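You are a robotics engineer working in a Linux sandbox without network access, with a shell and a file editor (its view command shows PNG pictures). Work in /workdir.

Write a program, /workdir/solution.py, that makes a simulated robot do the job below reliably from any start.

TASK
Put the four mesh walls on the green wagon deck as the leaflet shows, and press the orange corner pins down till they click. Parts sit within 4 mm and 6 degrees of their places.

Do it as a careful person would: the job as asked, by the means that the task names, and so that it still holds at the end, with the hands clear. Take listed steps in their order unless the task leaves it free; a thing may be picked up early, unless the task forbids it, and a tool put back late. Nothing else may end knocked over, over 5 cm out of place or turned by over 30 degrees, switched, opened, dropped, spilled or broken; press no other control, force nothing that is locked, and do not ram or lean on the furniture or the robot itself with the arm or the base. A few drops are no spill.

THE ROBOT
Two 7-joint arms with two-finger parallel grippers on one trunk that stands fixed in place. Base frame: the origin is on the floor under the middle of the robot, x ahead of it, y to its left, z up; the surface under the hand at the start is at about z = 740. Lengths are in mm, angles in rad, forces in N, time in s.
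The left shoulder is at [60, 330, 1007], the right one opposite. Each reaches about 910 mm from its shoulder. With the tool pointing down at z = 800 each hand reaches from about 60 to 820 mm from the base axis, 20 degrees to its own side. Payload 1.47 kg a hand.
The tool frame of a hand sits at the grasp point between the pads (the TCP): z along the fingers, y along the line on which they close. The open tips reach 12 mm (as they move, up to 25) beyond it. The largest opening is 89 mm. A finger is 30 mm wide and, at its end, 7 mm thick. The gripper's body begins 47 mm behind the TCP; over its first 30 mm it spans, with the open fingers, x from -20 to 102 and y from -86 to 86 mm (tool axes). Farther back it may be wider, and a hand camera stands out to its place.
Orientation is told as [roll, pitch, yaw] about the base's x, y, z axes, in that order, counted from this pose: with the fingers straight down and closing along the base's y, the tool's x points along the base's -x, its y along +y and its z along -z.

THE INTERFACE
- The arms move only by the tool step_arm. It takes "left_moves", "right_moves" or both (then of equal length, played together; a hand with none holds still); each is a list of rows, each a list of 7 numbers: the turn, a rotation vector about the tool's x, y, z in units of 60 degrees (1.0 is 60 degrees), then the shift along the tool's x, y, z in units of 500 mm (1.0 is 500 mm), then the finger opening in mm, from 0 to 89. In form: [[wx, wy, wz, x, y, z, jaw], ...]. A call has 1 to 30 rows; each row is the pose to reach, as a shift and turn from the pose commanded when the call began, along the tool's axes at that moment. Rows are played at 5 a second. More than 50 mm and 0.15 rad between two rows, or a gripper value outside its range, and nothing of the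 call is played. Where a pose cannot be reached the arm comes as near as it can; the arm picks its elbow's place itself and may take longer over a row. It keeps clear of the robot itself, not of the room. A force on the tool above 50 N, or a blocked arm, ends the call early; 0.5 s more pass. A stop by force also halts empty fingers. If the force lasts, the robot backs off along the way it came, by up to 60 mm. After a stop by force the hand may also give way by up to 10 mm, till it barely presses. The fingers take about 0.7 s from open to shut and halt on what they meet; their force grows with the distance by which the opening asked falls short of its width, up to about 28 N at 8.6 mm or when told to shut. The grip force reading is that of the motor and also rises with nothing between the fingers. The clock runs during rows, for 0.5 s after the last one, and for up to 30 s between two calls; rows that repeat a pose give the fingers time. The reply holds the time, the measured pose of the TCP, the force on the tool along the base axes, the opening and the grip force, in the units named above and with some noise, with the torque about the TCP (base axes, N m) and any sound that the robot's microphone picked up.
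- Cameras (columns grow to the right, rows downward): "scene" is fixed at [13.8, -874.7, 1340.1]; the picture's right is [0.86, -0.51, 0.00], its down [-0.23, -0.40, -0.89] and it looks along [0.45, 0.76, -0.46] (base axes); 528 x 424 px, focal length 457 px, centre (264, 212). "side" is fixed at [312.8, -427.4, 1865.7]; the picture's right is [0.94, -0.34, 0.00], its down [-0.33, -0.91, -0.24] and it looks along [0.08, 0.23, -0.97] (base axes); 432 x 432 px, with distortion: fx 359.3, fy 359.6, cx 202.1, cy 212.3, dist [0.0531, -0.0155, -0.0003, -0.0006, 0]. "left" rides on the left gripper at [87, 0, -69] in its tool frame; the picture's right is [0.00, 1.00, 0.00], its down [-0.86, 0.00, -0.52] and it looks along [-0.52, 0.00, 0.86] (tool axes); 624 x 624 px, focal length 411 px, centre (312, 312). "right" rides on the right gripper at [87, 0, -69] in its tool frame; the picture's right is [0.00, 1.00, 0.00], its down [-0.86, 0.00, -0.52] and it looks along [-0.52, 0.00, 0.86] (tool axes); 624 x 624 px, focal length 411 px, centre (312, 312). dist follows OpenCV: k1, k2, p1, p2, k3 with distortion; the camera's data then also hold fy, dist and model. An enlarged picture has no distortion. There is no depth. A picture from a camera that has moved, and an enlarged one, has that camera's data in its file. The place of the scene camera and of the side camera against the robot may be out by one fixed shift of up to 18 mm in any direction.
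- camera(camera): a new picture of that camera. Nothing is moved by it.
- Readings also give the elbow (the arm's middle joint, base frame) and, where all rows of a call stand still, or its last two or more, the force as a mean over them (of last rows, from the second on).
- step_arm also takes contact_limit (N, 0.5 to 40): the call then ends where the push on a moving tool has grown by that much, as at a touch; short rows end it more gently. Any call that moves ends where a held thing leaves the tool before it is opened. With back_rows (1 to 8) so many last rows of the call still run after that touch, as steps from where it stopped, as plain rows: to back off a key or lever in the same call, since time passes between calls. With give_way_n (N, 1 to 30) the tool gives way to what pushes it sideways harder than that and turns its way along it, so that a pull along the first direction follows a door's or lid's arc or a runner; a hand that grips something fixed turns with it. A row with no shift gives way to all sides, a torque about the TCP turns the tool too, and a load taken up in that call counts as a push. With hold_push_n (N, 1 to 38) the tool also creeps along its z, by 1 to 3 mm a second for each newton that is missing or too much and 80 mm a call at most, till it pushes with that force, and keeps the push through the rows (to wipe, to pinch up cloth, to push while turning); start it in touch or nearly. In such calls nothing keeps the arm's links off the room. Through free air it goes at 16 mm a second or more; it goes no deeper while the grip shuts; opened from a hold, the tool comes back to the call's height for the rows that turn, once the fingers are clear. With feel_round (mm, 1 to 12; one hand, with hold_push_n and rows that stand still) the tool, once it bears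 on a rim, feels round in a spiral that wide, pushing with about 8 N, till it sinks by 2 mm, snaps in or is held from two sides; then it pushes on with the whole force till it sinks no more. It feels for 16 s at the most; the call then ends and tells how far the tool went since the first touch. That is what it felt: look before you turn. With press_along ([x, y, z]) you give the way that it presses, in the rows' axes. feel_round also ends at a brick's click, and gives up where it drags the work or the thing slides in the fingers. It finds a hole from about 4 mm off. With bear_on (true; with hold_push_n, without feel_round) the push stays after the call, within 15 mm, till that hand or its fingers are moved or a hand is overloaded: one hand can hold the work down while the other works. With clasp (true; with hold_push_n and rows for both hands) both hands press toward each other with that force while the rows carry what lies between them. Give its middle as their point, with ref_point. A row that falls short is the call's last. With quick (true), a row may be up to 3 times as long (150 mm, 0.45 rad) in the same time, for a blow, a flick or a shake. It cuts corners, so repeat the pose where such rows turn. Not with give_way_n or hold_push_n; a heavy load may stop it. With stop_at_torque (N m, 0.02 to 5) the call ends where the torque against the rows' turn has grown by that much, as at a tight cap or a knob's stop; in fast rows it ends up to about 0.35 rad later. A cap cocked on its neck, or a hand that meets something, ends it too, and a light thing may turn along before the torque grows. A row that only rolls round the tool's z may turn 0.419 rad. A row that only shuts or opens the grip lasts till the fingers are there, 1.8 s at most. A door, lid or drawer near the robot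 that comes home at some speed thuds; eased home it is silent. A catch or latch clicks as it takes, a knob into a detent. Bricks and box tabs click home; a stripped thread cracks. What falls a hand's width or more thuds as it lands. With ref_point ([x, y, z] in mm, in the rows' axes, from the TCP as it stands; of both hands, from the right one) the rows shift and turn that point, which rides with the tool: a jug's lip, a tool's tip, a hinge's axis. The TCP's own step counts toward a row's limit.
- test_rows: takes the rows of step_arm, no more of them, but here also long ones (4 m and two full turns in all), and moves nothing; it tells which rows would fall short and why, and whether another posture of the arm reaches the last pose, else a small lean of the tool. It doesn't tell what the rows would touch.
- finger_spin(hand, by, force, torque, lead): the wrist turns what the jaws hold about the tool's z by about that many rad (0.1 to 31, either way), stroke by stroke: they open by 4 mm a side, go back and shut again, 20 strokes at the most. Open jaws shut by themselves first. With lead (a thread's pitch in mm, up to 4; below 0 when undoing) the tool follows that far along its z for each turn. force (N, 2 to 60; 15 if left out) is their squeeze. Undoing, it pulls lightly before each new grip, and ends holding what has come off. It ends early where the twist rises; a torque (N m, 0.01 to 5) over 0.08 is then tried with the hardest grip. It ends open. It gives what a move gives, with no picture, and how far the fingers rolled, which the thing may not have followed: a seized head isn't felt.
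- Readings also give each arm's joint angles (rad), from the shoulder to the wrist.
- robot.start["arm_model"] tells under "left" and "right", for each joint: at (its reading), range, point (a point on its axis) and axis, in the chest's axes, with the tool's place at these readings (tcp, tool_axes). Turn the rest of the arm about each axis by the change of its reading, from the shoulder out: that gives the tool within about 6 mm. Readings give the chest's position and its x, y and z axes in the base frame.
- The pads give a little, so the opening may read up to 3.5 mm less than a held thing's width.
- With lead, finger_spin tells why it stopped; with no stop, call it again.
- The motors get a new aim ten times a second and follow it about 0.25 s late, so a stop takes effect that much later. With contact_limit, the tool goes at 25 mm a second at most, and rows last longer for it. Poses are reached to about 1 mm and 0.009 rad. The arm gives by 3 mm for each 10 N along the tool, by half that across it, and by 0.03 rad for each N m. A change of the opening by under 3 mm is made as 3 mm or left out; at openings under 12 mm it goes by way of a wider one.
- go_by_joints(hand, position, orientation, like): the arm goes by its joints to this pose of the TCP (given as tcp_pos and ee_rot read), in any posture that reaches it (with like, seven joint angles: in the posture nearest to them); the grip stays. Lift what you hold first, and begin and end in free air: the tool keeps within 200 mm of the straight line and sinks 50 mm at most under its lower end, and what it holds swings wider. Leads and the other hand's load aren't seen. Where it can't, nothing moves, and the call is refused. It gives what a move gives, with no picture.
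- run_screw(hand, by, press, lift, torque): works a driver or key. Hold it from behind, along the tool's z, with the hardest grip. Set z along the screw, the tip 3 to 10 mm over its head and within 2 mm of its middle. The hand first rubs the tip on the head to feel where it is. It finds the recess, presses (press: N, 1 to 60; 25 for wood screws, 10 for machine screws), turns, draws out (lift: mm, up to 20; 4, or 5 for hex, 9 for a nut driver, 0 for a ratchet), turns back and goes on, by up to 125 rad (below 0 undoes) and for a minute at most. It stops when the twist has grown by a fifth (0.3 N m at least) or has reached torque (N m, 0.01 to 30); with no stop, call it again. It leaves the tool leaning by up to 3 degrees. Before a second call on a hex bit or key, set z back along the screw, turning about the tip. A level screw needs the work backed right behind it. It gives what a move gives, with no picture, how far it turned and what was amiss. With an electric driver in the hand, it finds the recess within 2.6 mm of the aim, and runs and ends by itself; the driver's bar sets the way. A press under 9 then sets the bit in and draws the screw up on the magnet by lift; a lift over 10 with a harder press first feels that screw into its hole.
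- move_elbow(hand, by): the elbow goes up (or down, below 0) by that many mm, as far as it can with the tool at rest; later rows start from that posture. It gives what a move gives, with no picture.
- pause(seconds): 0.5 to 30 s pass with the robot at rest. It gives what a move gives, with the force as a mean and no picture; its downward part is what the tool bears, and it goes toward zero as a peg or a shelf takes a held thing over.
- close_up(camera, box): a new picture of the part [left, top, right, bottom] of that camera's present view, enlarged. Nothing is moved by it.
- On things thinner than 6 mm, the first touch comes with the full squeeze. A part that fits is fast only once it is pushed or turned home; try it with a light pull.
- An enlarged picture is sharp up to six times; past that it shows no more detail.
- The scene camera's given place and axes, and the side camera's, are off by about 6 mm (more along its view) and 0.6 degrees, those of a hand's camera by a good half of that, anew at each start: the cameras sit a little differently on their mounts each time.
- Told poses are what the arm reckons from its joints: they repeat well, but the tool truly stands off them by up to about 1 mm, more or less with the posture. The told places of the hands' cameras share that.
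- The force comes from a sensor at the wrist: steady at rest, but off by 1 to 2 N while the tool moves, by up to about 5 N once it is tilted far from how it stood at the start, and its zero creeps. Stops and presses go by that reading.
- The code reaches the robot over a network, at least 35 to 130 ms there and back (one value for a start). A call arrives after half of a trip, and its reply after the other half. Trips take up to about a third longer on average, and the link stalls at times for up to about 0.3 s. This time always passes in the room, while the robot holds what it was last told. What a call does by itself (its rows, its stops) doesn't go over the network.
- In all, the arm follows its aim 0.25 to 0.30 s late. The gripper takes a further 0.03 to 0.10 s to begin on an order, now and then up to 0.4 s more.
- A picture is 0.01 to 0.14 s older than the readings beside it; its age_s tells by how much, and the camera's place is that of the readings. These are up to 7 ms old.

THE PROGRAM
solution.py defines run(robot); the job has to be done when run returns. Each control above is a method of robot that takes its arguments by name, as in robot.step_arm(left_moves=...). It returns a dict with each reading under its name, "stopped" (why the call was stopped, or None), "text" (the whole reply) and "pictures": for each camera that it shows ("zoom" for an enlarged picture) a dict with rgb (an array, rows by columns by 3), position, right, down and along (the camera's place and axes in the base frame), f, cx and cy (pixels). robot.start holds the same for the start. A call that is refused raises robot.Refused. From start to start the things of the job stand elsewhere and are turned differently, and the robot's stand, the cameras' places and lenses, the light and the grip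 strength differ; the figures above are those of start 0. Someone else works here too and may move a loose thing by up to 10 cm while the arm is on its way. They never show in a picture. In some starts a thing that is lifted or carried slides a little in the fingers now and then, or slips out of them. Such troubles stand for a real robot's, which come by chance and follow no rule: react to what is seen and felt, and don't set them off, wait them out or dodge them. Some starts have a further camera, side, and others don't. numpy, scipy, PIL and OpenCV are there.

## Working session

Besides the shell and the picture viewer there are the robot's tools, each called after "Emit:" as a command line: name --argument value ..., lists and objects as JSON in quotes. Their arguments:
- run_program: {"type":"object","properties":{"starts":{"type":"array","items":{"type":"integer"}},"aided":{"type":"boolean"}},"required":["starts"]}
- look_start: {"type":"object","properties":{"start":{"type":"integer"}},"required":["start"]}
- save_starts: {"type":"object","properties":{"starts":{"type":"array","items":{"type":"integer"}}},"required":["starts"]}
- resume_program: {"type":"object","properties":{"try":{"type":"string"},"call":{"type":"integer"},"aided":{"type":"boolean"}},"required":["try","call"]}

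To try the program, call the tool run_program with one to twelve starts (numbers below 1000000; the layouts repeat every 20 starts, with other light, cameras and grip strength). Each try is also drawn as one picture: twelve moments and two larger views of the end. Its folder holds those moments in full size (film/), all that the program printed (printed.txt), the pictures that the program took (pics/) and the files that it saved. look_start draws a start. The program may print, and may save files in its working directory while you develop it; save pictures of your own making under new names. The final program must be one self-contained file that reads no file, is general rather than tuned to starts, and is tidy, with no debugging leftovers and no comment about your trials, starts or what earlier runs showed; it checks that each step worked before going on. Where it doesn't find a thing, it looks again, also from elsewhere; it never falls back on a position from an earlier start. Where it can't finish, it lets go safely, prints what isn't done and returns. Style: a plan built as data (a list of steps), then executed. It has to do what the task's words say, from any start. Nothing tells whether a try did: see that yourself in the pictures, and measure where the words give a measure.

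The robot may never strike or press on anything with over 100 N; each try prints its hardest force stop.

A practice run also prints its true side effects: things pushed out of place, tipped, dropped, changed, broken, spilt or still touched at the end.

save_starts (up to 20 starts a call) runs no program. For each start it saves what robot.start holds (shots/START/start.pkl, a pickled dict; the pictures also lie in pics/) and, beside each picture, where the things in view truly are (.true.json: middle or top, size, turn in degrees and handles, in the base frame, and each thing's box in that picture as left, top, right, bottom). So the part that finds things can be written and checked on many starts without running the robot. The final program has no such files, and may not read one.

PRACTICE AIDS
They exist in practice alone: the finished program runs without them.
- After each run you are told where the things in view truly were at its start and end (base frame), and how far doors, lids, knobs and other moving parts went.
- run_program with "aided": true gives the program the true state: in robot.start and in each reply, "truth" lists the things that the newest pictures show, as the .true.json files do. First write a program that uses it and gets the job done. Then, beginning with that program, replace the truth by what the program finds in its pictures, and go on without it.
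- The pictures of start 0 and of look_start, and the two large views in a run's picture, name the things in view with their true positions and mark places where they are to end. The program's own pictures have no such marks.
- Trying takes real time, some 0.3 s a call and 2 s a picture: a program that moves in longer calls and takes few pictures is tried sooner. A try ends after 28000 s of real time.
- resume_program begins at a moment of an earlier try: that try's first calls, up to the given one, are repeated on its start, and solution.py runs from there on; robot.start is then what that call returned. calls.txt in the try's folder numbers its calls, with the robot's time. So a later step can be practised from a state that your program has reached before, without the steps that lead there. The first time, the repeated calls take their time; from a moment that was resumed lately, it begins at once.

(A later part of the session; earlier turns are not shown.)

View /workdir/v/all_sc.jpg

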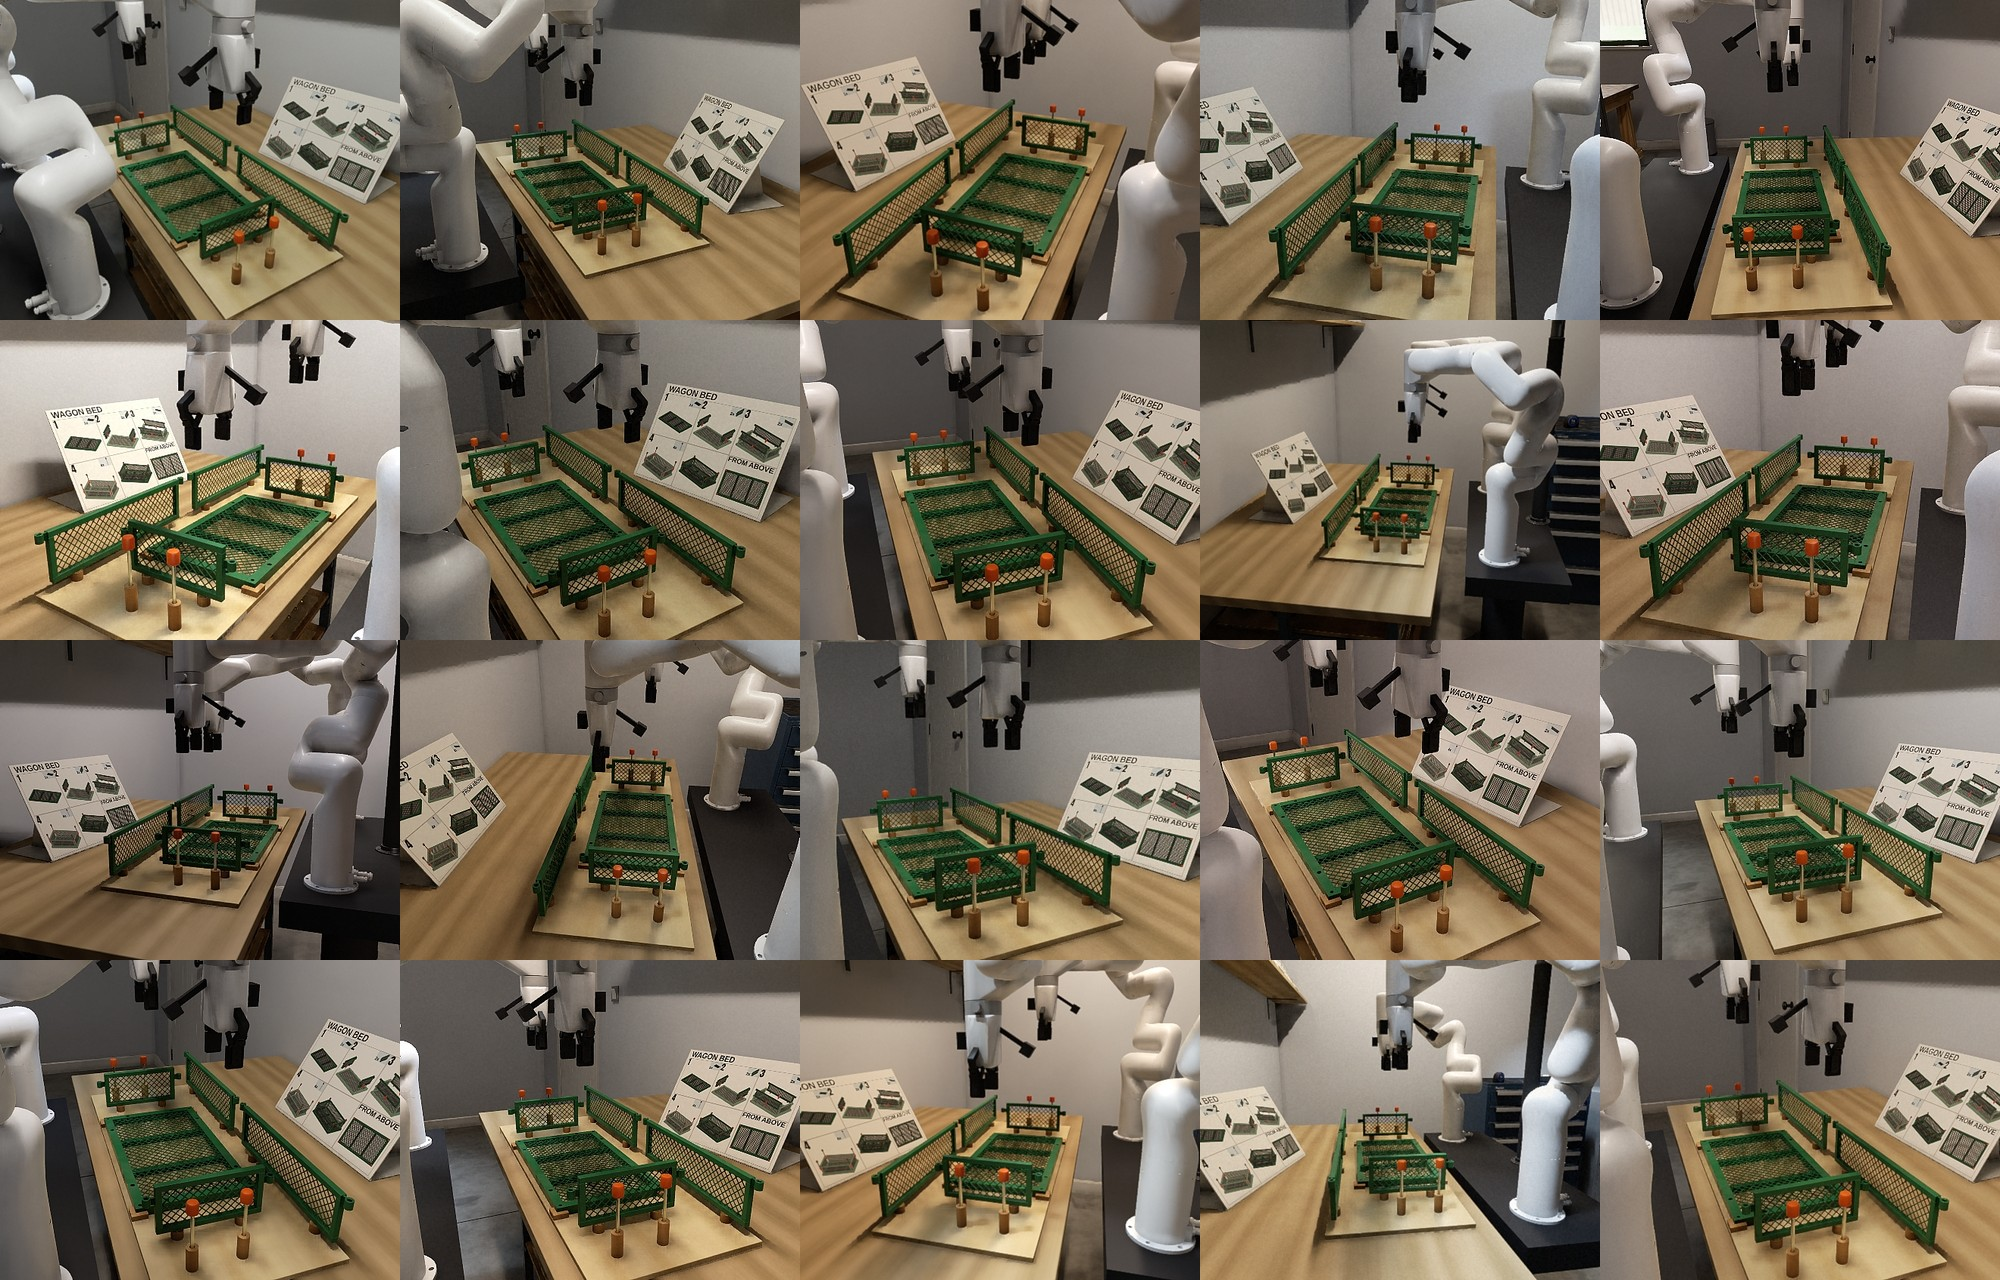

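View /workdir/v/all_r.jpg

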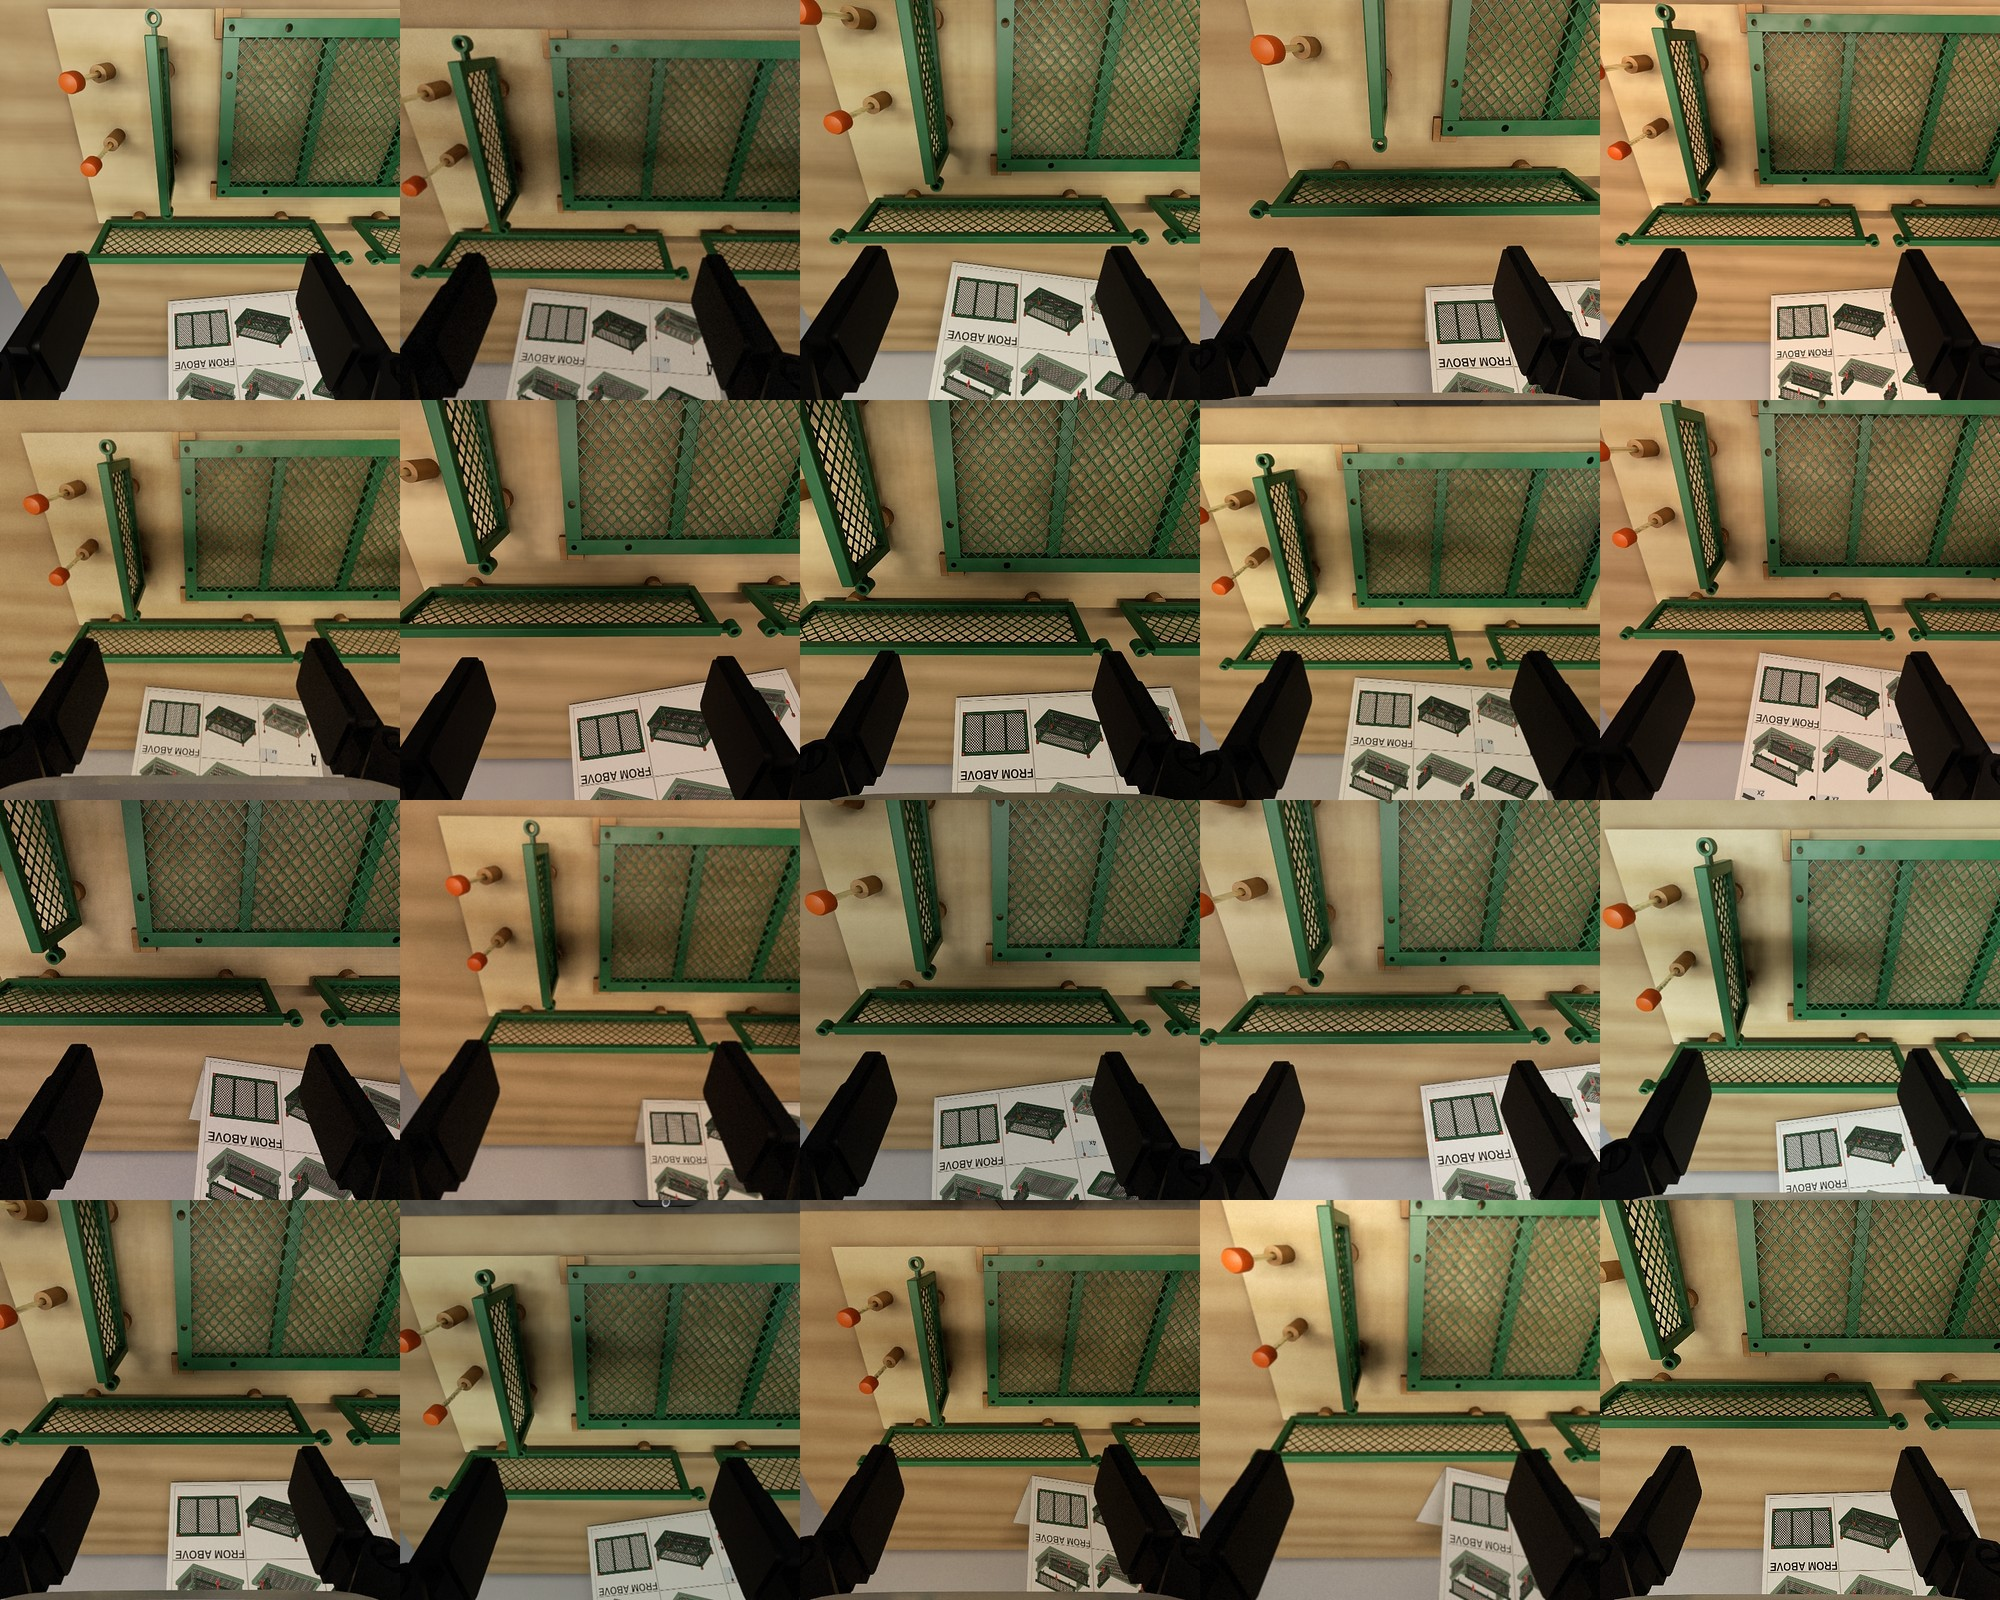

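```bash
cd /workdir; cat > solution.py <<'EOF'
import numpy as np
def run(robot):
    print(robot.start.keys())
    r = robot.close_up(camera="scene", box=[40, 100, 260, 290])
    print(r["text"]); print({k:v for k,v in r["pictures"]["zoom"].items() if k!="rgb"}, r["pictures"]["zoom"]["rgb"].shape)
    for b in ([50,100,150,200],[130,100,230,200],[60,170,160,270],[140,160,240,260],[150,240,330,400],[30,200,250,380],[330,150,480,250]):
        r = robot.close_up(camera="scene", box=b)
        print(r["pictures"]["zoom"]["rgb"].shape, r["pictures"]["zoom"]["f"], r.get("time_s"))
EOF
```

```text
(no output)
```

Emit:
run_program --starts '[5]' --aided true

```text
start 5: the program ran to its end; ended at 0 s after 8 calls; force stops 0; side effects: none; picture: runs/002_start5/film.png
truly, at the start (base frame, mm): short mesh end middle [419.0, 385.0, 811.0], turned 0.0 degrees; long mesh side middle [601.0, 320.0, 811.0], turned -90.0 degrees; short mesh end middle [419.0, -185.0, 811.0], turned 0.0 degrees; long mesh side middle [601.0, -120.0, 811.0], turned -90.0 degrees; corner pin middle [358.0, 465.0, 819.0], turned -90.0 degrees; corner pin middle [448.0, 465.0, 819.0], turned -90.0 degrees; corner pin middle [358.0, -265.0, 819.0], turned -90.0 degrees; corner pin middle [448.0, -265.0, 819.0], turned -90.0 degrees; wagon deck middle [424.0, 100.0, 762.0], turned -90.0 degrees; wagon bed kit board middle [453.0, 100.0, 768.0], turned -90.0 degrees
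truly, at the end (base frame, mm): short mesh end middle [419.0, 385.0, 811.0], turned 0.0 degrees; long mesh side middle [601.0, 320.0, 811.0], turned -90.0 degrees; short mesh end middle [419.0, -185.0, 811.0], turned 0.0 degrees; long mesh side middle [601.0, -120.0, 811.0], turned -90.0 degrees; corner pin middle [358.0, 465.0, 819.0], turned -90.0 degrees; corner pin middle [448.0, 465.0, 819.0], turned -90.0 degrees; corner pin middle [358.0, -265.0, 819.0], turned -90.0 degrees; corner pin middle [448.0, -265.0, 819.0], turned -90.0 degrees; wagon deck middle [424.0, 100.0, 762.0], turned -90.0 degrees; wagon bed kit board middle [453.0, 100.0, 768.0], turned -90.0 degrees
dict_keys(['stopped', 'text', 'time_s', 'left_tcp_pos', 'left_ee_rot', 'left_ft_force', 'left_ft_torque', 'left_grip_width', 'left_grip_force', 'left_joint angles', 'left_elbow', 'right_tcp_pos', 'right_ee_rot', 'right_ft_force', 'right_ft_torque', 'right_grip_width', 'right_grip_force', 'right_joint angles', 'right_elbow', 'chest position', 'chest axes', 'truth', 'pictures', 'arm_model'])
2.23 times; it has an f, cx and cy of its own
{'position': array([ -10.8,  923. , 1182.3]), 'right': array([-0.8272, -0.5619,  0.    ]), 'down': array([-0.1663,  0.2448, -0.9552]), 'along': array([ 0.5367, -0.7902, -0.2959]), 'f': 1276.0, 'cx': 518.4, 'cy': 249.9, 'age_s': 0.088} (424, 528, 3)
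(424, 528, 3) 2424.4 None
(424, 528, 3) 2424.4 None
(424, 528, 3) 2424.4 None
(424, 528, 3) 2424.4 None
(424, 528, 3) 1515.2 None
(424, 528, 3) 1346.9 None
(424, 528, 3) 2012.7 None
```

```bash
cd /workdir; ls -R runs/002_start5; cat runs/002_start5/calls.txt; python3 -c "
from PIL import Image
import glob
fs=sorted(glob.glob('runs/002_start5/pics/*zoom*.png'))
print(fs)
M=Image.new('RGB',(528*3,424*3))
for i,f in enumerate(fs): M.paste(Image.open(f),(528*(i%3),424*(i//3)))
M.save('v/leaf.png')
"
```

```text
runs/002_start5:
calls.txt
film
film.png
pics
printed.txt
solution.py

runs/002_start5/film:
00_0s.png
01_0s.png
02_0s.png
03_0s.png
04_0s.png
05_0s.png
06_0s.png
07_0s.png
08_0s.png
09_0s.png
10_0s.png
11_0s.png

runs/002_start5/pics:
000_left.json
000_left.png
000_right.json
000_right.png
000_scene.json
000_scene.png
000_side.json
000_side.png
001_zoom.json
001_zoom.png
002_zoom.json
002_zoom.png
003_zoom.json
003_zoom.png
004_zoom.json
004_zoom.png
005_zoom.json
005_zoom.png
006_zoom.json
006_zoom.png
007_zoom.json
007_zoom.png
008_zoom.json
008_zoom.png
1 0.1 s close_up
2 0.1 s close_up
3 0.2 s close_up
4 0.2 s close_up
5 0.2 s close_up
6 0.3 s close_up
7 0.3 s close_up
8 0.4 s close_up
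['runs/002_start5/pics/001_zoom.png', 'runs/002_start5/pics/002_zoom.png', 'runs/002_start5/pics/003_zoom.png', 'runs/002_start5/pics/004_zoom.png', 'runs/002_start5/pics/005_zoom.png', 'runs/002_start5/pics/006_zoom.png', 'runs/002_start5/pics/007_zoom.png', 'runs/002_start5/pics/008_zoom.png']
```

View /workdir/v/leaf.png

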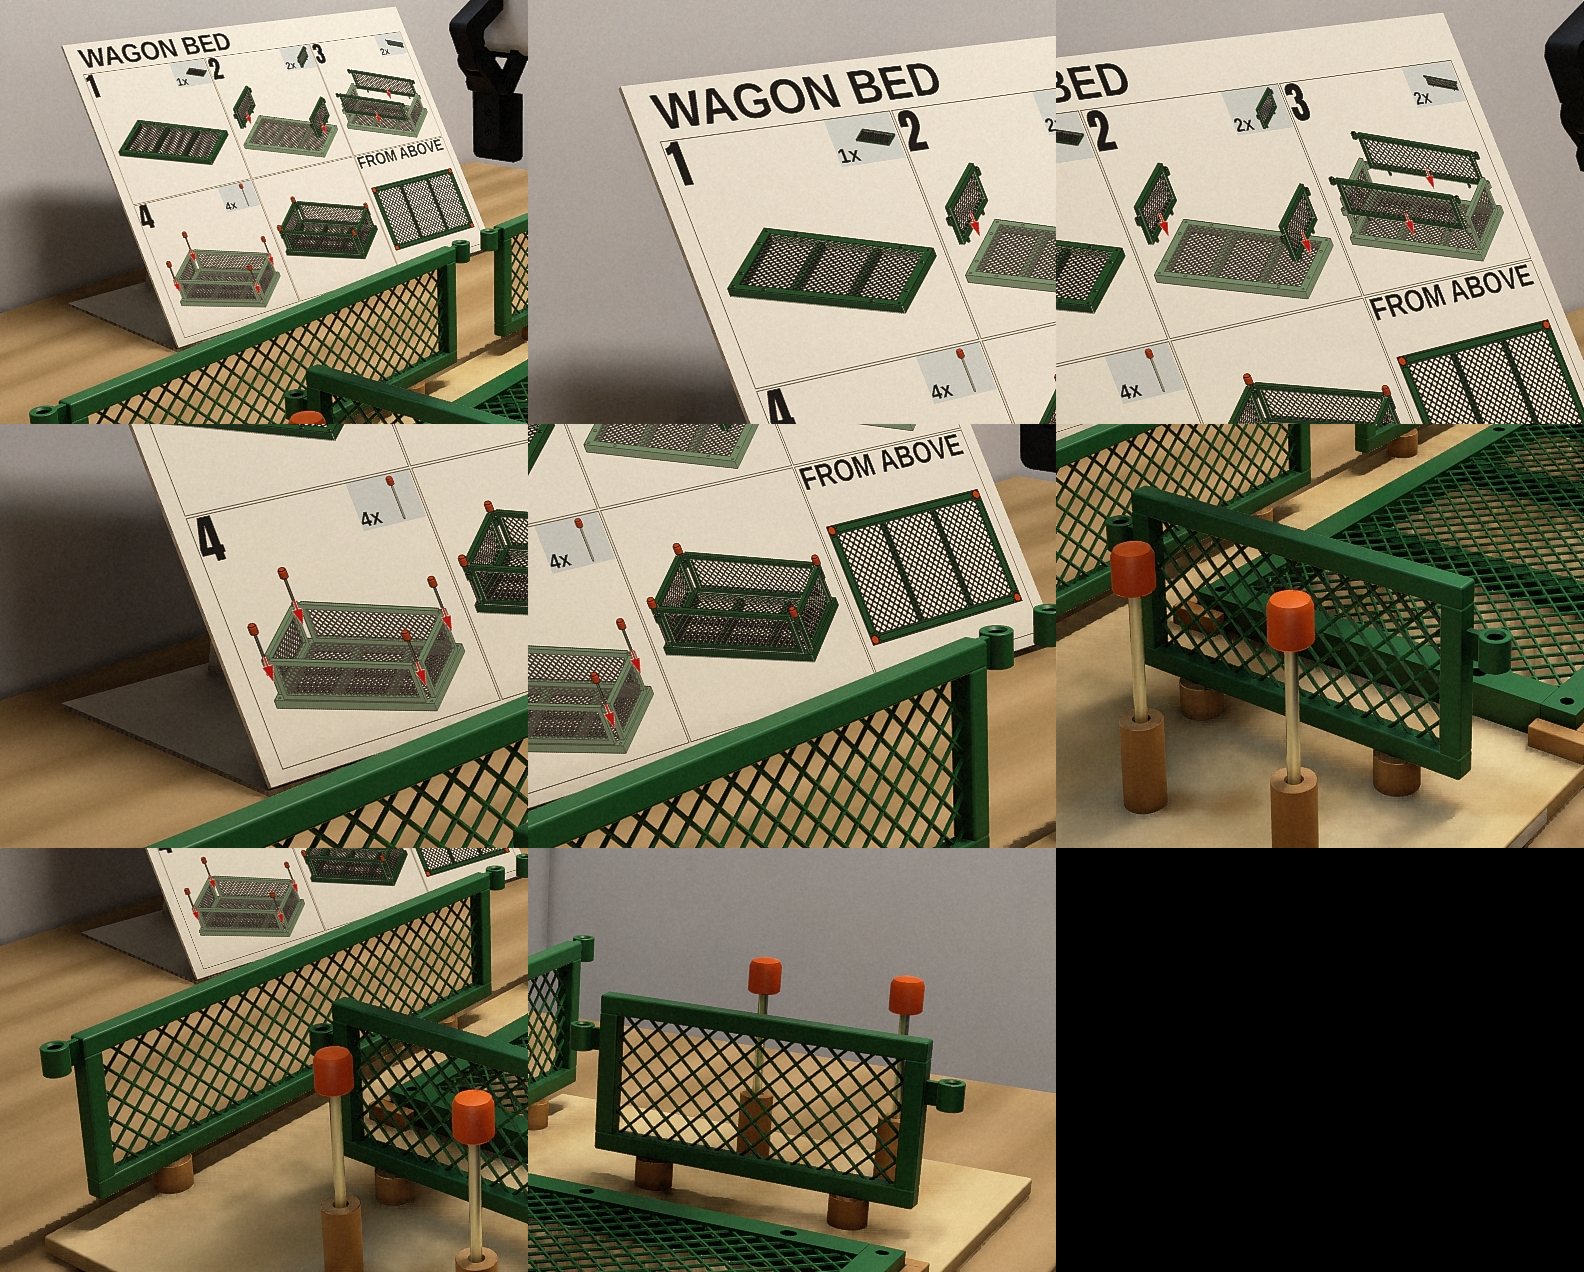

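View /workdir/runs/002_start5/film.png

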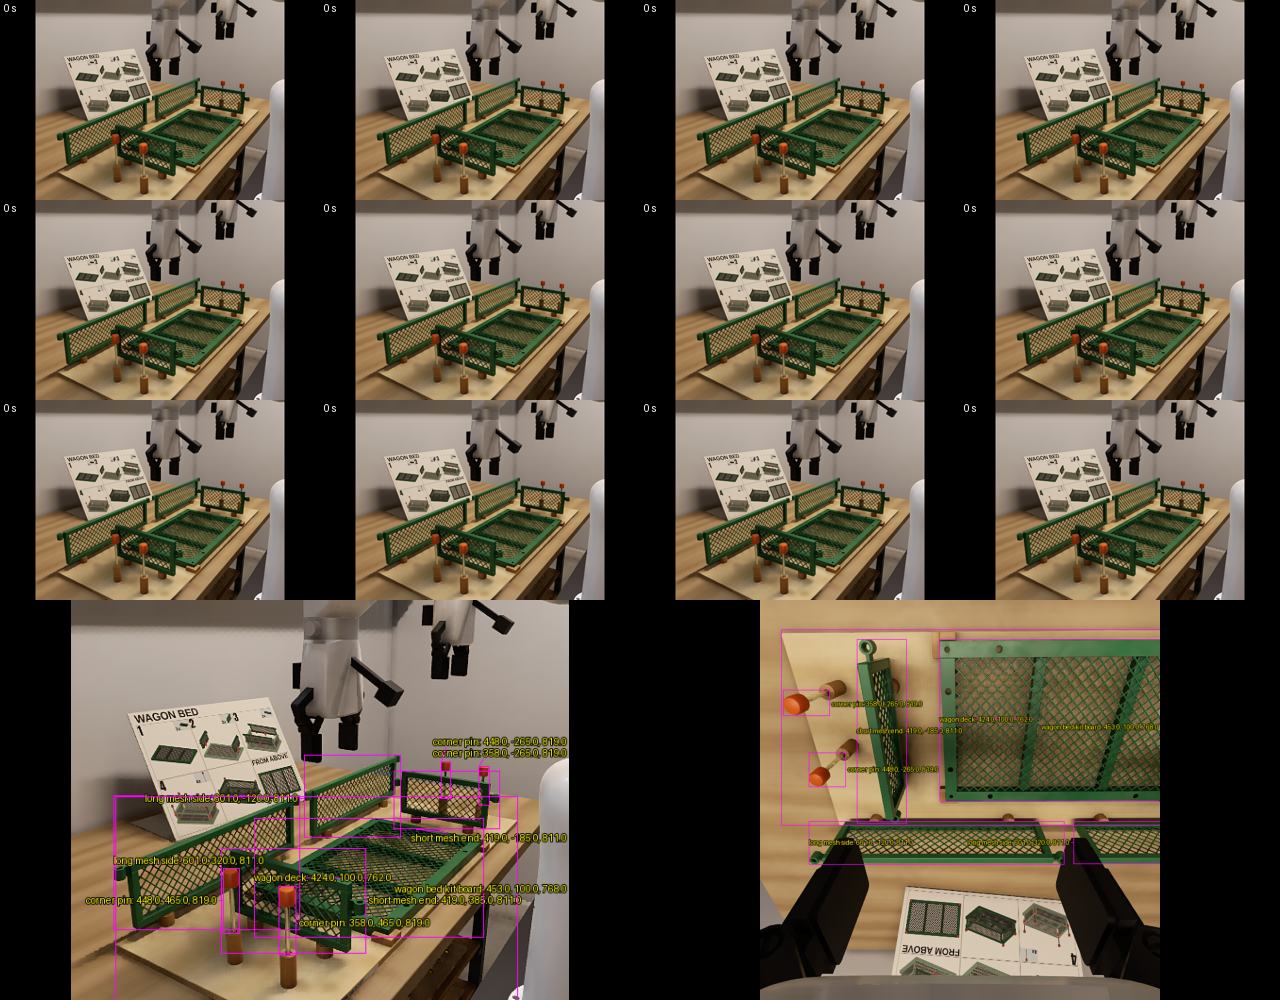

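```bash
cd /workdir; cat > lib0.py <<'EOF'
import numpy as np, pickle
from scipy.spatial.transform import Rotation as Rot
R0 = np.diag([-1.0, 1.0, -1.0])
def rpy(r=0, p=0, y=0):
    return Rot.from_euler("xyz", [r, p, y]).as_matrix() @ R0
class Arm:
    def __init__(s, robot, side):
        s.robot, s.side = robot, side
        s.take(robot.start); s.cp, s.cR = s.p.copy(), s.R.copy(); s.jaw = 89 if s.w > 85 else 0
    def take(s, r):
        s.r = r
        s.p = np.array(r[s.side+"_tcp_pos"], float); s.R = rpy(*r[s.side+"_ee_rot"])
        s.f = np.array(r[s.side+"_ft_force"]); s.t = np.array(r[s.side+"_ft_torque"]); s.w = r[s.side+"_grip_width"]
    def go(s, p=None, R=None, jaw=None, step=40, hold=0, say=False, **kw):
        p = s.cp if p is None else np.array(p, float); R = s.cR if R is None else R
        if jaw is not None: s.jaw = jaw
        d = s.cR.T @ (p - s.cp); w = Rot.from_matrix(s.cR.T @ R).as_rotvec()
        n = int(max(1, np.ceil(np.linalg.norm(d)/step), np.ceil(np.linalg.norm(w)/0.13)))
        if n + hold > 30:
            s.go(s.cp + (p-s.cp)/2, s.cR @ Rot.from_rotvec(w/2).as_matrix(), step=step, **kw)
            return s.go(p, R, step=step, hold=hold, say=say, **kw)
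        rows = [[*(w*k/n/(np.pi/3)), *(d*k/n/500), s.jaw] for k in range(1, n+1)]
        rows += [rows[-1]]*hold
        rows = [[float(x) for x in r] for r in rows]
        r = s.robot.step_arm(**{s.side+"_moves": rows}, **kw)
        s.take(r)
        s.cp, s.cR = p.copy(), R.copy()
        if r["stopped"]: s.cp, s.cR = s.p.copy(), s.R.copy()
        if say: print(r["text"], list(r["pictures"]) if r.get("pictures") else None)
        print(s.side, "t", r["time_s"], "want", p.round(1), "err", (s.p-p).round(1), "rot", Rot.from_matrix(s.R@R.T).as_rotvec().round(4), "f", s.f, s.t, "w", s.w, r["stopped"])
        return r
def proj(c, P):
    d = np.atleast_2d(P) - c["position"]
    z = d @ c["along"]
    return np.stack([c["cx"] + c["f"]*(d@c["right"])/z, c["cy"] + c["f"]*(d@c["down"])/z], -1)
def zoom(robot, cam, c, P, half=52):
    u, v = proj(c, P)[0]
    u = np.clip(u, half, 624-half); v = np.clip(v, half, 624-half)
    return robot.close_up(camera=cam, box=[int(u-half), int(v-half), int(u+half), int(v+half)])["pictures"]["zoom"]
EOF
cat lib0.py > solution.py; cat >> solution.py <<'EOF'
def run(robot):
    T = robot.start["truth"]
    T = T["things"] if isinstance(T, dict) else T
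    D = np.array([t for t in T if t["name"]=="wagon deck"][0]["centre"]); D[2]=772
    L, R = Arm(robot,"left"), Arm(robot,"right")
    L.go([350, 400, 1100], say=True)
    # camera straight down over near right corner
    Rd = rpy(0, 0.5436, 0)
    def cam_at(A, pos, Rm):
        A.go(np.array(pos) - Rm @ np.array([87,0,-69.]), Rm, hold=1)
        r = robot.camera(camera=A.side); print(r["text"], r.keys())
        return r["pictures"][A.side]
    c = cam_at(R, D+[-20,-230,260], Rd)
    for P in ([-115,-200,0],[-115,-140,0],[-57,-200,0],[57,-200,0],[115,-200,0],[-120,-285,70],[-66,-365,113],[-5,-285,98]):
        zoom(robot,"right",c,D+P)
    c = cam_at(R, D+[0,0,420], Rd)
    # lift a short wall
    R.go(D+[-5,-285,200], rpy(), jaw=40)
    R.go(D+[-5,-285,90], hold=1)
    R.go(jaw=0, hold=3, say=True)
    robot.camera(camera="right")
    R.go(D+[-5,-285,140], step=10, hold=3, say=True)
    robot.camera(camera="right")
    c = robot.camera(camera="scene")["pictures"]["scene"]
    for P in ([-62,-285,35],[52,-285,35],[-5,-285,100]):
        u,v = proj(c, D+P)[0]
        h = 44 if P[2]<50 else 110
        robot.close_up(camera="scene", box=[int(u-h),int(v-h*.8),int(u+h),int(v+h*.8)])
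    print(robot.pause(seconds=1)["text"])
EOF
```

```text
(no output)
```

Emit:
run_program --starts '[4]' --aided true

```text
start 4: the program ran to its end; ended at 16 s after 24 calls; force stops 0; side effects: wg end is still touched; picture: runs/003_start4/film.png
truly, at the start (base frame, mm): short mesh end middle [369.0, 285.0, 811.0], turned 0.0 degrees; long mesh side middle [551.0, 220.0, 811.0], turned -90.0 degrees; short mesh end middle [369.0, -285.0, 811.0], turned 0.0 degrees; long mesh side middle [551.0, -220.0, 811.0], turned -90.0 degrees; corner pin middle [308.0, 365.0, 819.0], turned -90.0 degrees; corner pin middle [398.0, 365.0, 819.0], turned -90.0 degrees; corner pin middle [308.0, -365.0, 819.0], turned -90.0 degrees; corner pin middle [398.0, -365.0, 819.0], turned -90.0 degrees; wagon deck middle [374.0, 0.0, 762.0], turned -90.0 degrees; wagon bed kit board middle [403.0, 0.0, 768.0], turned -90.0 degrees
truly, at the end (base frame, mm): short mesh end middle [369.0, 285.0, 811.0], turned 0.0 degrees; long mesh side middle [551.0, 220.0, 811.0], turned -90.0 degrees; short mesh end middle [369.0, -285.0, 861.0], turned 0.0 degrees; long mesh side middle [551.0, -220.0, 811.0], turned -90.0 degrees; corner pin middle [308.0, 365.0, 819.0], turned -90.0 degrees; corner pin middle [398.0, 365.0, 819.0], turned -90.0 degrees; corner pin middle [308.0, -365.0, 819.0], turned -90.0 degrees; corner pin middle [398.0, -365.0, 819.0], turned -90.0 degrees; wagon deck middle [374.0, 0.0, 762.0], turned -90.0 degrees; wagon bed kit board middle [403.0, 0.0, 768.0], turned -90.0 degrees
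rip_force: 0.0
left_joint angles: [0.63, -0.757, -0.543, 2.178, -0.363, 1.641, -2.951]
left_elbow: [-60.0, 451.0, 1251.0]
right_tcp_pos: [368.5, -285.3, 861.9]
right_ee_rot: [0.0, 0.002, 0.0]
right_ft_force: [-1.9, 0.0, 0.9]
right_mean force: [-0.2, -0.12, 0.17]
right_ft_torque: [0.05, -0.04, 0.01]
right_grip_width: 11.6
right_grip_force: 28.2
right_joint angles: [0.906, -0.515, -0.789, 2.721, -0.478, 0.86, -2.628]
right_elbow: [20.0, -441.0, 1279.9]
right joints allow a turn about the tool's z of: [6.283, -0.873]
chest position: [0.1, -0.0, 1006.9]
chest axes: [[1.0, 0.0, 0.0], [0.0, 1.0, 0.0], [0.0, 0.0, 1.0]] None
right t 11.9 want [ 369. -285.  862.] err [-0.5 -0.3 -0.1] rot [0.    0.002 0.   ] f [-1.9  0.   0.9] [ 0.05 -0.04  0.01] w 11.6 None
time_s: 14.1
left_tcp_pos: [350.0, 400.1, 1100.0]
left_ee_rot: [0.0, 0.0, 0.0]
left_ft_force: [0.0, 0.1, 0.0]
left_mean force: [-0.09, 0.14, 0.13]
left_ft_torque: [-0.02, -0.01, 0.0]
left_grip_width: 88.8
left_grip_force: 0.0
left_joint angles: [0.63, -0.757, -0.543, 2.178, -0.363, 1.641, -2.951]
left_elbow: [-60.0, 451.0, 1251.0]
right_tcp_pos: [368.6, -285.5, 911.8]
right_ee_rot: [0.0, 0.002, 0.0]
right_ft_force: [-0.1, -0.4, -2.8]
right_mean force: [-0.1, -0.26, -2.74]
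right_ft_torque: [0.06, -0.01, 0.0]
right_grip_width: 11.6
right_grip_force: 27.3
right_joint angles: [0.904, -0.635, -0.717, 2.639, -0.463, 1.059, -2.609]
right_elbow: [-1.0, -463.0, 1266.0]
right joints allow a turn about the tool's z of: [6.283, -1.047]
chest position: [0.1, -0.0, 1006.9]
chest axes: [[1.0, 0.0, 0.0], [0.0, 1.0, 0.0], [0.0, 0.0, 1.0]] None
right t 14.1 want [ 369. -285.  912.] err [-0.4 -0.5 -0.2] rot [0.    0.002 0.   ] f [-0.1 -0.4 -2.8] [ 0.06 -0.01  0.  ] w 11.6 None
time_s: 15.9
left_tcp_pos: [350.0, 400.1, 1100.0]
left_ee_rot: [0.0, 0.0, 0.0]
left_ft_force: [-0.1, 0.2, 0.2]
left_mean force: [-0.09, 0.14, 0.13]
left_ft_torque: [-0.04, -0.02, 0.0]
left_grip_width: 88.8
left_grip_force: 0.1
left_joint angles: [0.63, -0.757, -0.543, 2.178, -0.363, 1.641, -2.951]
left_elbow: [-60.0, 451.0, 1251.0]
right_tcp_pos: [368.5, -285.5, 911.8]
right_ee_rot: [0.0, 0.002, 0.0]
right_ft_force: [0.1, -0.2, -2.9]
right_mean force: [0.01, -0.27, -2.86]
right_ft_torque: [0.03, 0.01, 0.0]
right_grip_width: 11.6
right_grip_force: 28.4
right_joint angles: [0.904, -0.635, -0.717, 2.639, -0.463, 1.059, -2.609]
right_elbow: [-1.0, -463.0, 1266.0]
chest position: [0.1, -0.0, 1006.9]
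chest axes: [[1.0, 0.0, 0.0], [0.0, 1.0, 0.0], [0.0, 0.0, 1.0]]
```

```bash
cd /workdir; cat > sheet.py <<'EOF'
import sys, glob
from PIL import Image, ImageDraw
out, cols, size = sys.argv[1], int(sys.argv[2]), int(sys.argv[3])
fs = sys.argv[4:]
rows = (len(fs)+cols-1)//cols
M = Image.new('RGB', (size*cols, size*rows))
for i, f in enumerate(fs):
    im = Image.open(f).convert('RGB'); k = size/max(im.size)
    im = im.resize((int(im.width*k), int(im.height*k)), Image.LANCZOS)
    ImageDraw.Draw(im).text((3, 3), f.split('/')[-1], fill=(255,255,0))
    M.paste(im, (size*(i%cols), size*(i//cols)))
M.save(out, quality=92)
EOF
grep -v "^left_\|^right_\|^chest" runs/003_start4/printed.txt | head -40; cat runs/003_start4/calls.txt | tr '\n' ';'; ls runs/003_start4/pics/*.png; python3 sheet.py v/a.jpg 4 480 $(ls runs/003_start4/pics/*.png | grep -v 000_)
```

```text
time_s: 1.8
left joints allow a turn about the tool's z of: [1.222, -6.283]
left t 1.8 want [ 350.  400. 1100.] err [-0.8 -0.1 -0.2] rot [-0.003  0.    -0.001] f [-0.1 -0.1 -0.2] [ 0.01 -0.01  0.  ] w 88.8 None
right t 3.8 want [ 392.8 -230.   927.9] err [ 0.5 -0.7 -0.2] rot [-0.0017  0.0004 -0.001 ] f [ 0.2 -0.2  0.4] [ 0.02 -0.01 -0.03] w 88.8 None
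taken dict_keys(['stopped', 'text', 'taken', 'truth', 'pictures'])
right t 6.6 want [ 412.8    0.  1087.9] err [ 0.3  0.1 -0.4] rot [-0.0017 -0.0006  0.001 ] f [ 0.4 -0.4  0.2] [ 0.04  0.03 -0.03] w 88.8 None
taken dict_keys(['stopped', 'text', 'taken', 'truth', 'pictures'])
right t 8.8 want [ 369. -285.  972.] err [ 0.1 -0.5  0. ] rot [ 0.002 -0.002  0.002] f [ 0.5 -0.1  0.2] [0.   0.08 0.  ] w 40.0 None
right t 10.2 want [ 369. -285.  862.] err [-0.2 -0.4 -0.2] rot [0.    0.002 0.   ] f [ 0.  -0.2 -0.1] [ 0.04 -0.01  0.  ] w 40.0 None
time_s: 11.9
right joints allow a turn about the tool's z of: [6.283, -0.873]
right t 11.9 want [ 369. -285.  862.] err [-0.5 -0.3 -0.1] rot [0.    0.002 0.   ] f [-1.9  0.   0.9] [ 0.05 -0.04  0.01] w 11.6 None
time_s: 14.1
right joints allow a turn about the tool's z of: [6.283, -1.047]
right t 14.1 want [ 369. -285.  912.] err [-0.4 -0.5 -0.2] rot [0.    0.002 0.   ] f [-0.1 -0.4 -2.8] [ 0.06 -0.01  0.  ] w 11.6 None
time_s: 15.9
1 1.8 s step_arm;2 3.8 s step_arm;3 3.8 s camera;4 3.8 s close_up;5 3.9 s close_up;6 3.9 s close_up;7 4.0 s close_up;8 4.0 s close_up;9 4.1 s close_up;10 4.1 s close_up;11 4.2 s close_up;12 6.6 s step_arm;13 6.6 s camera;14 8.8 s step_arm;15 10.2 s step_arm;16 11.9 s step_arm;17 12.0 s camera;18 14.1 s step_arm;19 14.2 s camera;20 14.2 s camera;21 14.3 s close_up;22 14.3 s close_up;23 14.4 s close_up;24 15.9 s pause;runs/003_start4/pics/000_left.png
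runs/003_start4/pics/000_right.png
runs/003_start4/pics/000_scene.png
runs/003_start4/pics/000_side.png
runs/003_start4/pics/003_right.png
runs/003_start4/pics/004_zoom.png
runs/003_start4/pics/005_zoom.png
runs/003_start4/pics/006_zoom.png
runs/003_start4/pics/007_zoom.png
runs/003_start4/pics/008_zoom.png
runs/003_start4/pics/009_zoom.png
runs/003_start4/pics/010_zoom.png
runs/003_start4/pics/011_zoom.png
runs/003_start4/pics/014_right.png
runs/003_start4/pics/019_right.png
runs/003_start4/pics/021_right.png
runs/003_start4/pics/022_scene.png
runs/003_start4/pics/023_zoom.png
runs/003_start4/pics/024_zoom.png
runs/003_start4/pics/025_zoom.png
```

View /workdir/v/a.jpg

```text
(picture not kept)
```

```bash
cd /workdir
cat > kin.py <<'EOF'
import numpy as np, pickle
from scipy.spatial.transform import Rotation as Rot
from scipy.optimize import least_squares
def fk(m, q):
    R=np.eye(3); t=np.zeros(3); pts=[]
    for a,p,ax,qq in zip(m['at'],m['point'],m['axis'],q):
        ax=np.array(ax)/np.linalg.norm(ax); p=np.array(p)
        pts.append(R@p+t)
        Rj=Rot.from_rotvec(ax*(qq-a)).as_matrix()
        t=R@(p-Rj@p)+t; R=R@Rj
    return R@np.array(m['tcp'])+t+[0,0,1007], R@np.array(m['tool_axes']).T, np.array(pts)+[0,0,1007]
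def ik(m,p,R,q0):
    def f(q):
        a,B,_=fk(m,q)
        return np.r_[a-p,300*Rot.from_matrix(B@R.T).as_rotvec(), 5*q[2]]
    return least_squares(f,q0,bounds=np.array(m['range']).T)
if __name__=="__main__":
    from lib0 import rpy
    for i in range(20):
        s=pickle.load(open(f'shots/{i}/start.pkl','rb'))
        print(i,s['left_joint angles'],s['right_joint angles'])
    for side,sg in (('left',1),('right',-1)):
        m=s['arm_model'][side]
        for p,y in (([420,sg*300,1080],180),([259,-sg*100,872],90),([259,-sg*100,872],270),([651,sg*120,872],90),([651,sg*120,872],270),([308,sg*265,885],180),([308,sg*465,885],180),([259,sg*100,885],180),([259,sg*300,885],180)):
            r=ik(m,np.array(p),rpy(0,0,np.radians(y)),[0,-.3,0,1.8,0,1.4,0])
            print(side,p,y,r.x.round(2),round(r.cost,2),fk(m,r.x)[2][3].round())
EOF
python3 kin.py
```

```text
0 [0.869, -0.271, -0.199, 1.883, -0.054, 1.525, -2.459] [-1.133, -0.679, 0.759, 2.08, 0.449, 1.588, 2.653]
1 [0.653, -0.19, 0.021, 1.799, 0.005, 1.532, -2.468] [1.314, -0.721, -0.733, 2.143, -0.459, 1.574, -2.424]
2 [1.068, -0.489, -0.403, 2.087, -0.187, 1.508, -2.421] [1.393, -0.571, -0.801, 2.093, -0.4, 1.477, -2.424]
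3 [0.871, -0.274, -0.199, 2.053, -0.056, 1.358, -2.45] [1.197, -0.4, -0.995, 2.046, -0.34, 1.337, -2.817]
4 [0.661, -0.346, -0.257, 2.054, -0.087, 1.422, -2.709] [1.065, -0.429, -0.386, 1.99, -0.157, 1.553, -2.428]
5 [1.206, -0.623, -0.838, 2.255, -0.459, 1.36, -2.564] [0.757, -0.23, -0.084, 1.888, -0.019, 1.482, -2.466]
6 [1.257, -0.96, -0.867, 2.229, -0.677, 1.639, -2.534] [0.513, -0.01, 0.068, 1.862, 0.0, 1.29, -2.559]
7 [1.456, -0.628, -0.867, 2.173, -0.471, 1.426, -2.372] [1.471, -0.297, -0.902, 2.077, -0.243, 1.26, -2.473]
8 [0.922, -0.515, -0.309, 2.138, -0.15, 1.497, -2.48] [1.014, -0.37, -0.339, 1.967, -0.12, 1.525, -2.44]
9 [0.588, -0.159, 0.106, 1.881, 0.017, 1.419, -2.449] [1.318, -0.731, -0.696, 2.051, -0.447, 1.681, -2.435]
10 [-1.03, -0.641, 0.731, 2.15, 0.412, 1.503, 2.705] [0.508, 0.082, 0.141, 1.738, -0.012, 1.323, -2.489]
11 [0.449, 0.122, 0.236, 1.758, -0.03, 1.264, -2.45] [1.161, -0.88, -0.597, 2.129, -0.457, 1.773, -2.489]
12 [0.92, -0.599, -0.487, 2.051, -0.265, 1.634, -2.649] [1.503, -0.379, -0.894, 1.997, -0.297, 1.396, -2.442]
13 [1.45, -0.709, -0.817, 2.122, -0.497, 1.552, -2.361] [1.051, -0.208, -0.531, 2.011, -0.108, 1.312, -2.585]
14 [0.599, -0.531, -0.29, 2.222, -0.147, 1.433, -2.775] [1.454, -0.333, -0.867, 2.023, -0.26, 1.347, -2.468]
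15 [1.072, -0.454, -0.401, 2.086, -0.173, 1.48, -2.419] [1.449, -0.49, -0.855, 2.08, -0.37, 1.41, -2.423]
16 [0.691, -0.272, -0.251, 2.075, -0.068, 1.33, -2.676] [1.372, -0.599, -0.787, 2.11, -0.412, 1.487, -2.426]
17 [0.955, -0.503, -0.717, 2.234, -0.333, 1.312, -2.751] [1.014, -0.407, -0.346, 1.983, -0.134, 1.543, -2.443]
18 [0.904, -0.33, -0.246, 1.997, -0.077, 1.466, -2.459] [1.258, -0.812, -0.7, 2.201, -0.487, 1.614, -2.431]
19 [1.112, -0.564, -0.433, 2.07, -0.227, 1.592, -2.405] [0.45, -0.065, 0.091, 1.89, 0.007, 1.318, -2.602]
left [420, 300, 1080] 180 [ 0.08 -0.4   0.    2.11  0.    1.43  0.08] 0.0 [  -4.  335. 1298.]
left [259, -100, 872] 90 [ 1.14  0.14  0.    2.17  0.    0.84 -0.43] 0.0 [  98.  247. 1290.]
left [259, -100, 872] 270 [-1.02 -2.02  0.96  2.05  1.77  2.29  1.86] 11.62 [-49.  72. 905.]
left [651, 120, 872] 90 [ 0.34  0.62  0.    1.45 -0.    1.07 -1.23] 0.0 [ 261.  259. 1215.]
left [651, 120, 872] 270 [ 0.34  0.62  0.    1.45 -0.    1.07  1.91] 0.0 [ 261.  259. 1214.]
left [308, 265, 885] 180 [ 0.26 -0.68  0.    2.87  0.    0.95  0.26] 0.0 [ -78.  366. 1268.]
left [308, 465, 885] 180 [-0.5  -0.56 -0.    2.8   0.    0.9  -0.5 ] 0.0 [ -37.  277. 1284.]
left [259, 100, 885] 180 [ 0.86 -0.46  0.    2.73  0.    0.87  0.86] 0.0 [   5.  393. 1293.]
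left [259, 300, 885] 180 [ 0.15 -0.99  0.    3.01  0.    1.12  0.15] 0.0 [-154.  362. 1211.]
right [420, -300, 1080] 180 [ 0.08 -0.4   0.    2.11 -0.    1.43  0.08] 0.0 [  -4. -335. 1298.]
right [259, 100, 872] 90 [-1.02 -2.02  0.96  2.05  1.77  2.29  1.86] 11.61 [-49. -72. 906.]
right [259, 100, 872] 270 [ 1.14  0.13  0.    2.17 -0.    0.84 -0.43] 0.0 [  98. -247. 1290.]
right [651, -120, 872] 90 [ 0.34  0.62  0.    1.45 -0.    1.07  1.91] 0.0 [ 261. -259. 1215.]
right [651, -120, 872] 270 [ 0.34  0.62  0.    1.45 -0.    1.07 -1.23] 0.0 [ 261. -259. 1215.]
right [308, -265, 885] 180 [ 0.26 -0.68  0.    2.87 -0.    0.95  0.26] 0.0 [ -79. -366. 1268.]
right [308, -465, 885] 180 [-0.5  -0.56 -0.    2.8  -0.    0.9  -0.5 ] 0.0 [ -37. -277. 1284.]
right [259, -100, 885] 180 [ 0.86 -0.46  0.    2.73 -0.    0.87  0.86] 0.0 [   5. -394. 1293.]
right [259, -300, 885] 180 [ 0.15 -0.99  0.    3.01 -0.    1.12  0.15] 0.0 [-154. -362. 1211.]
```

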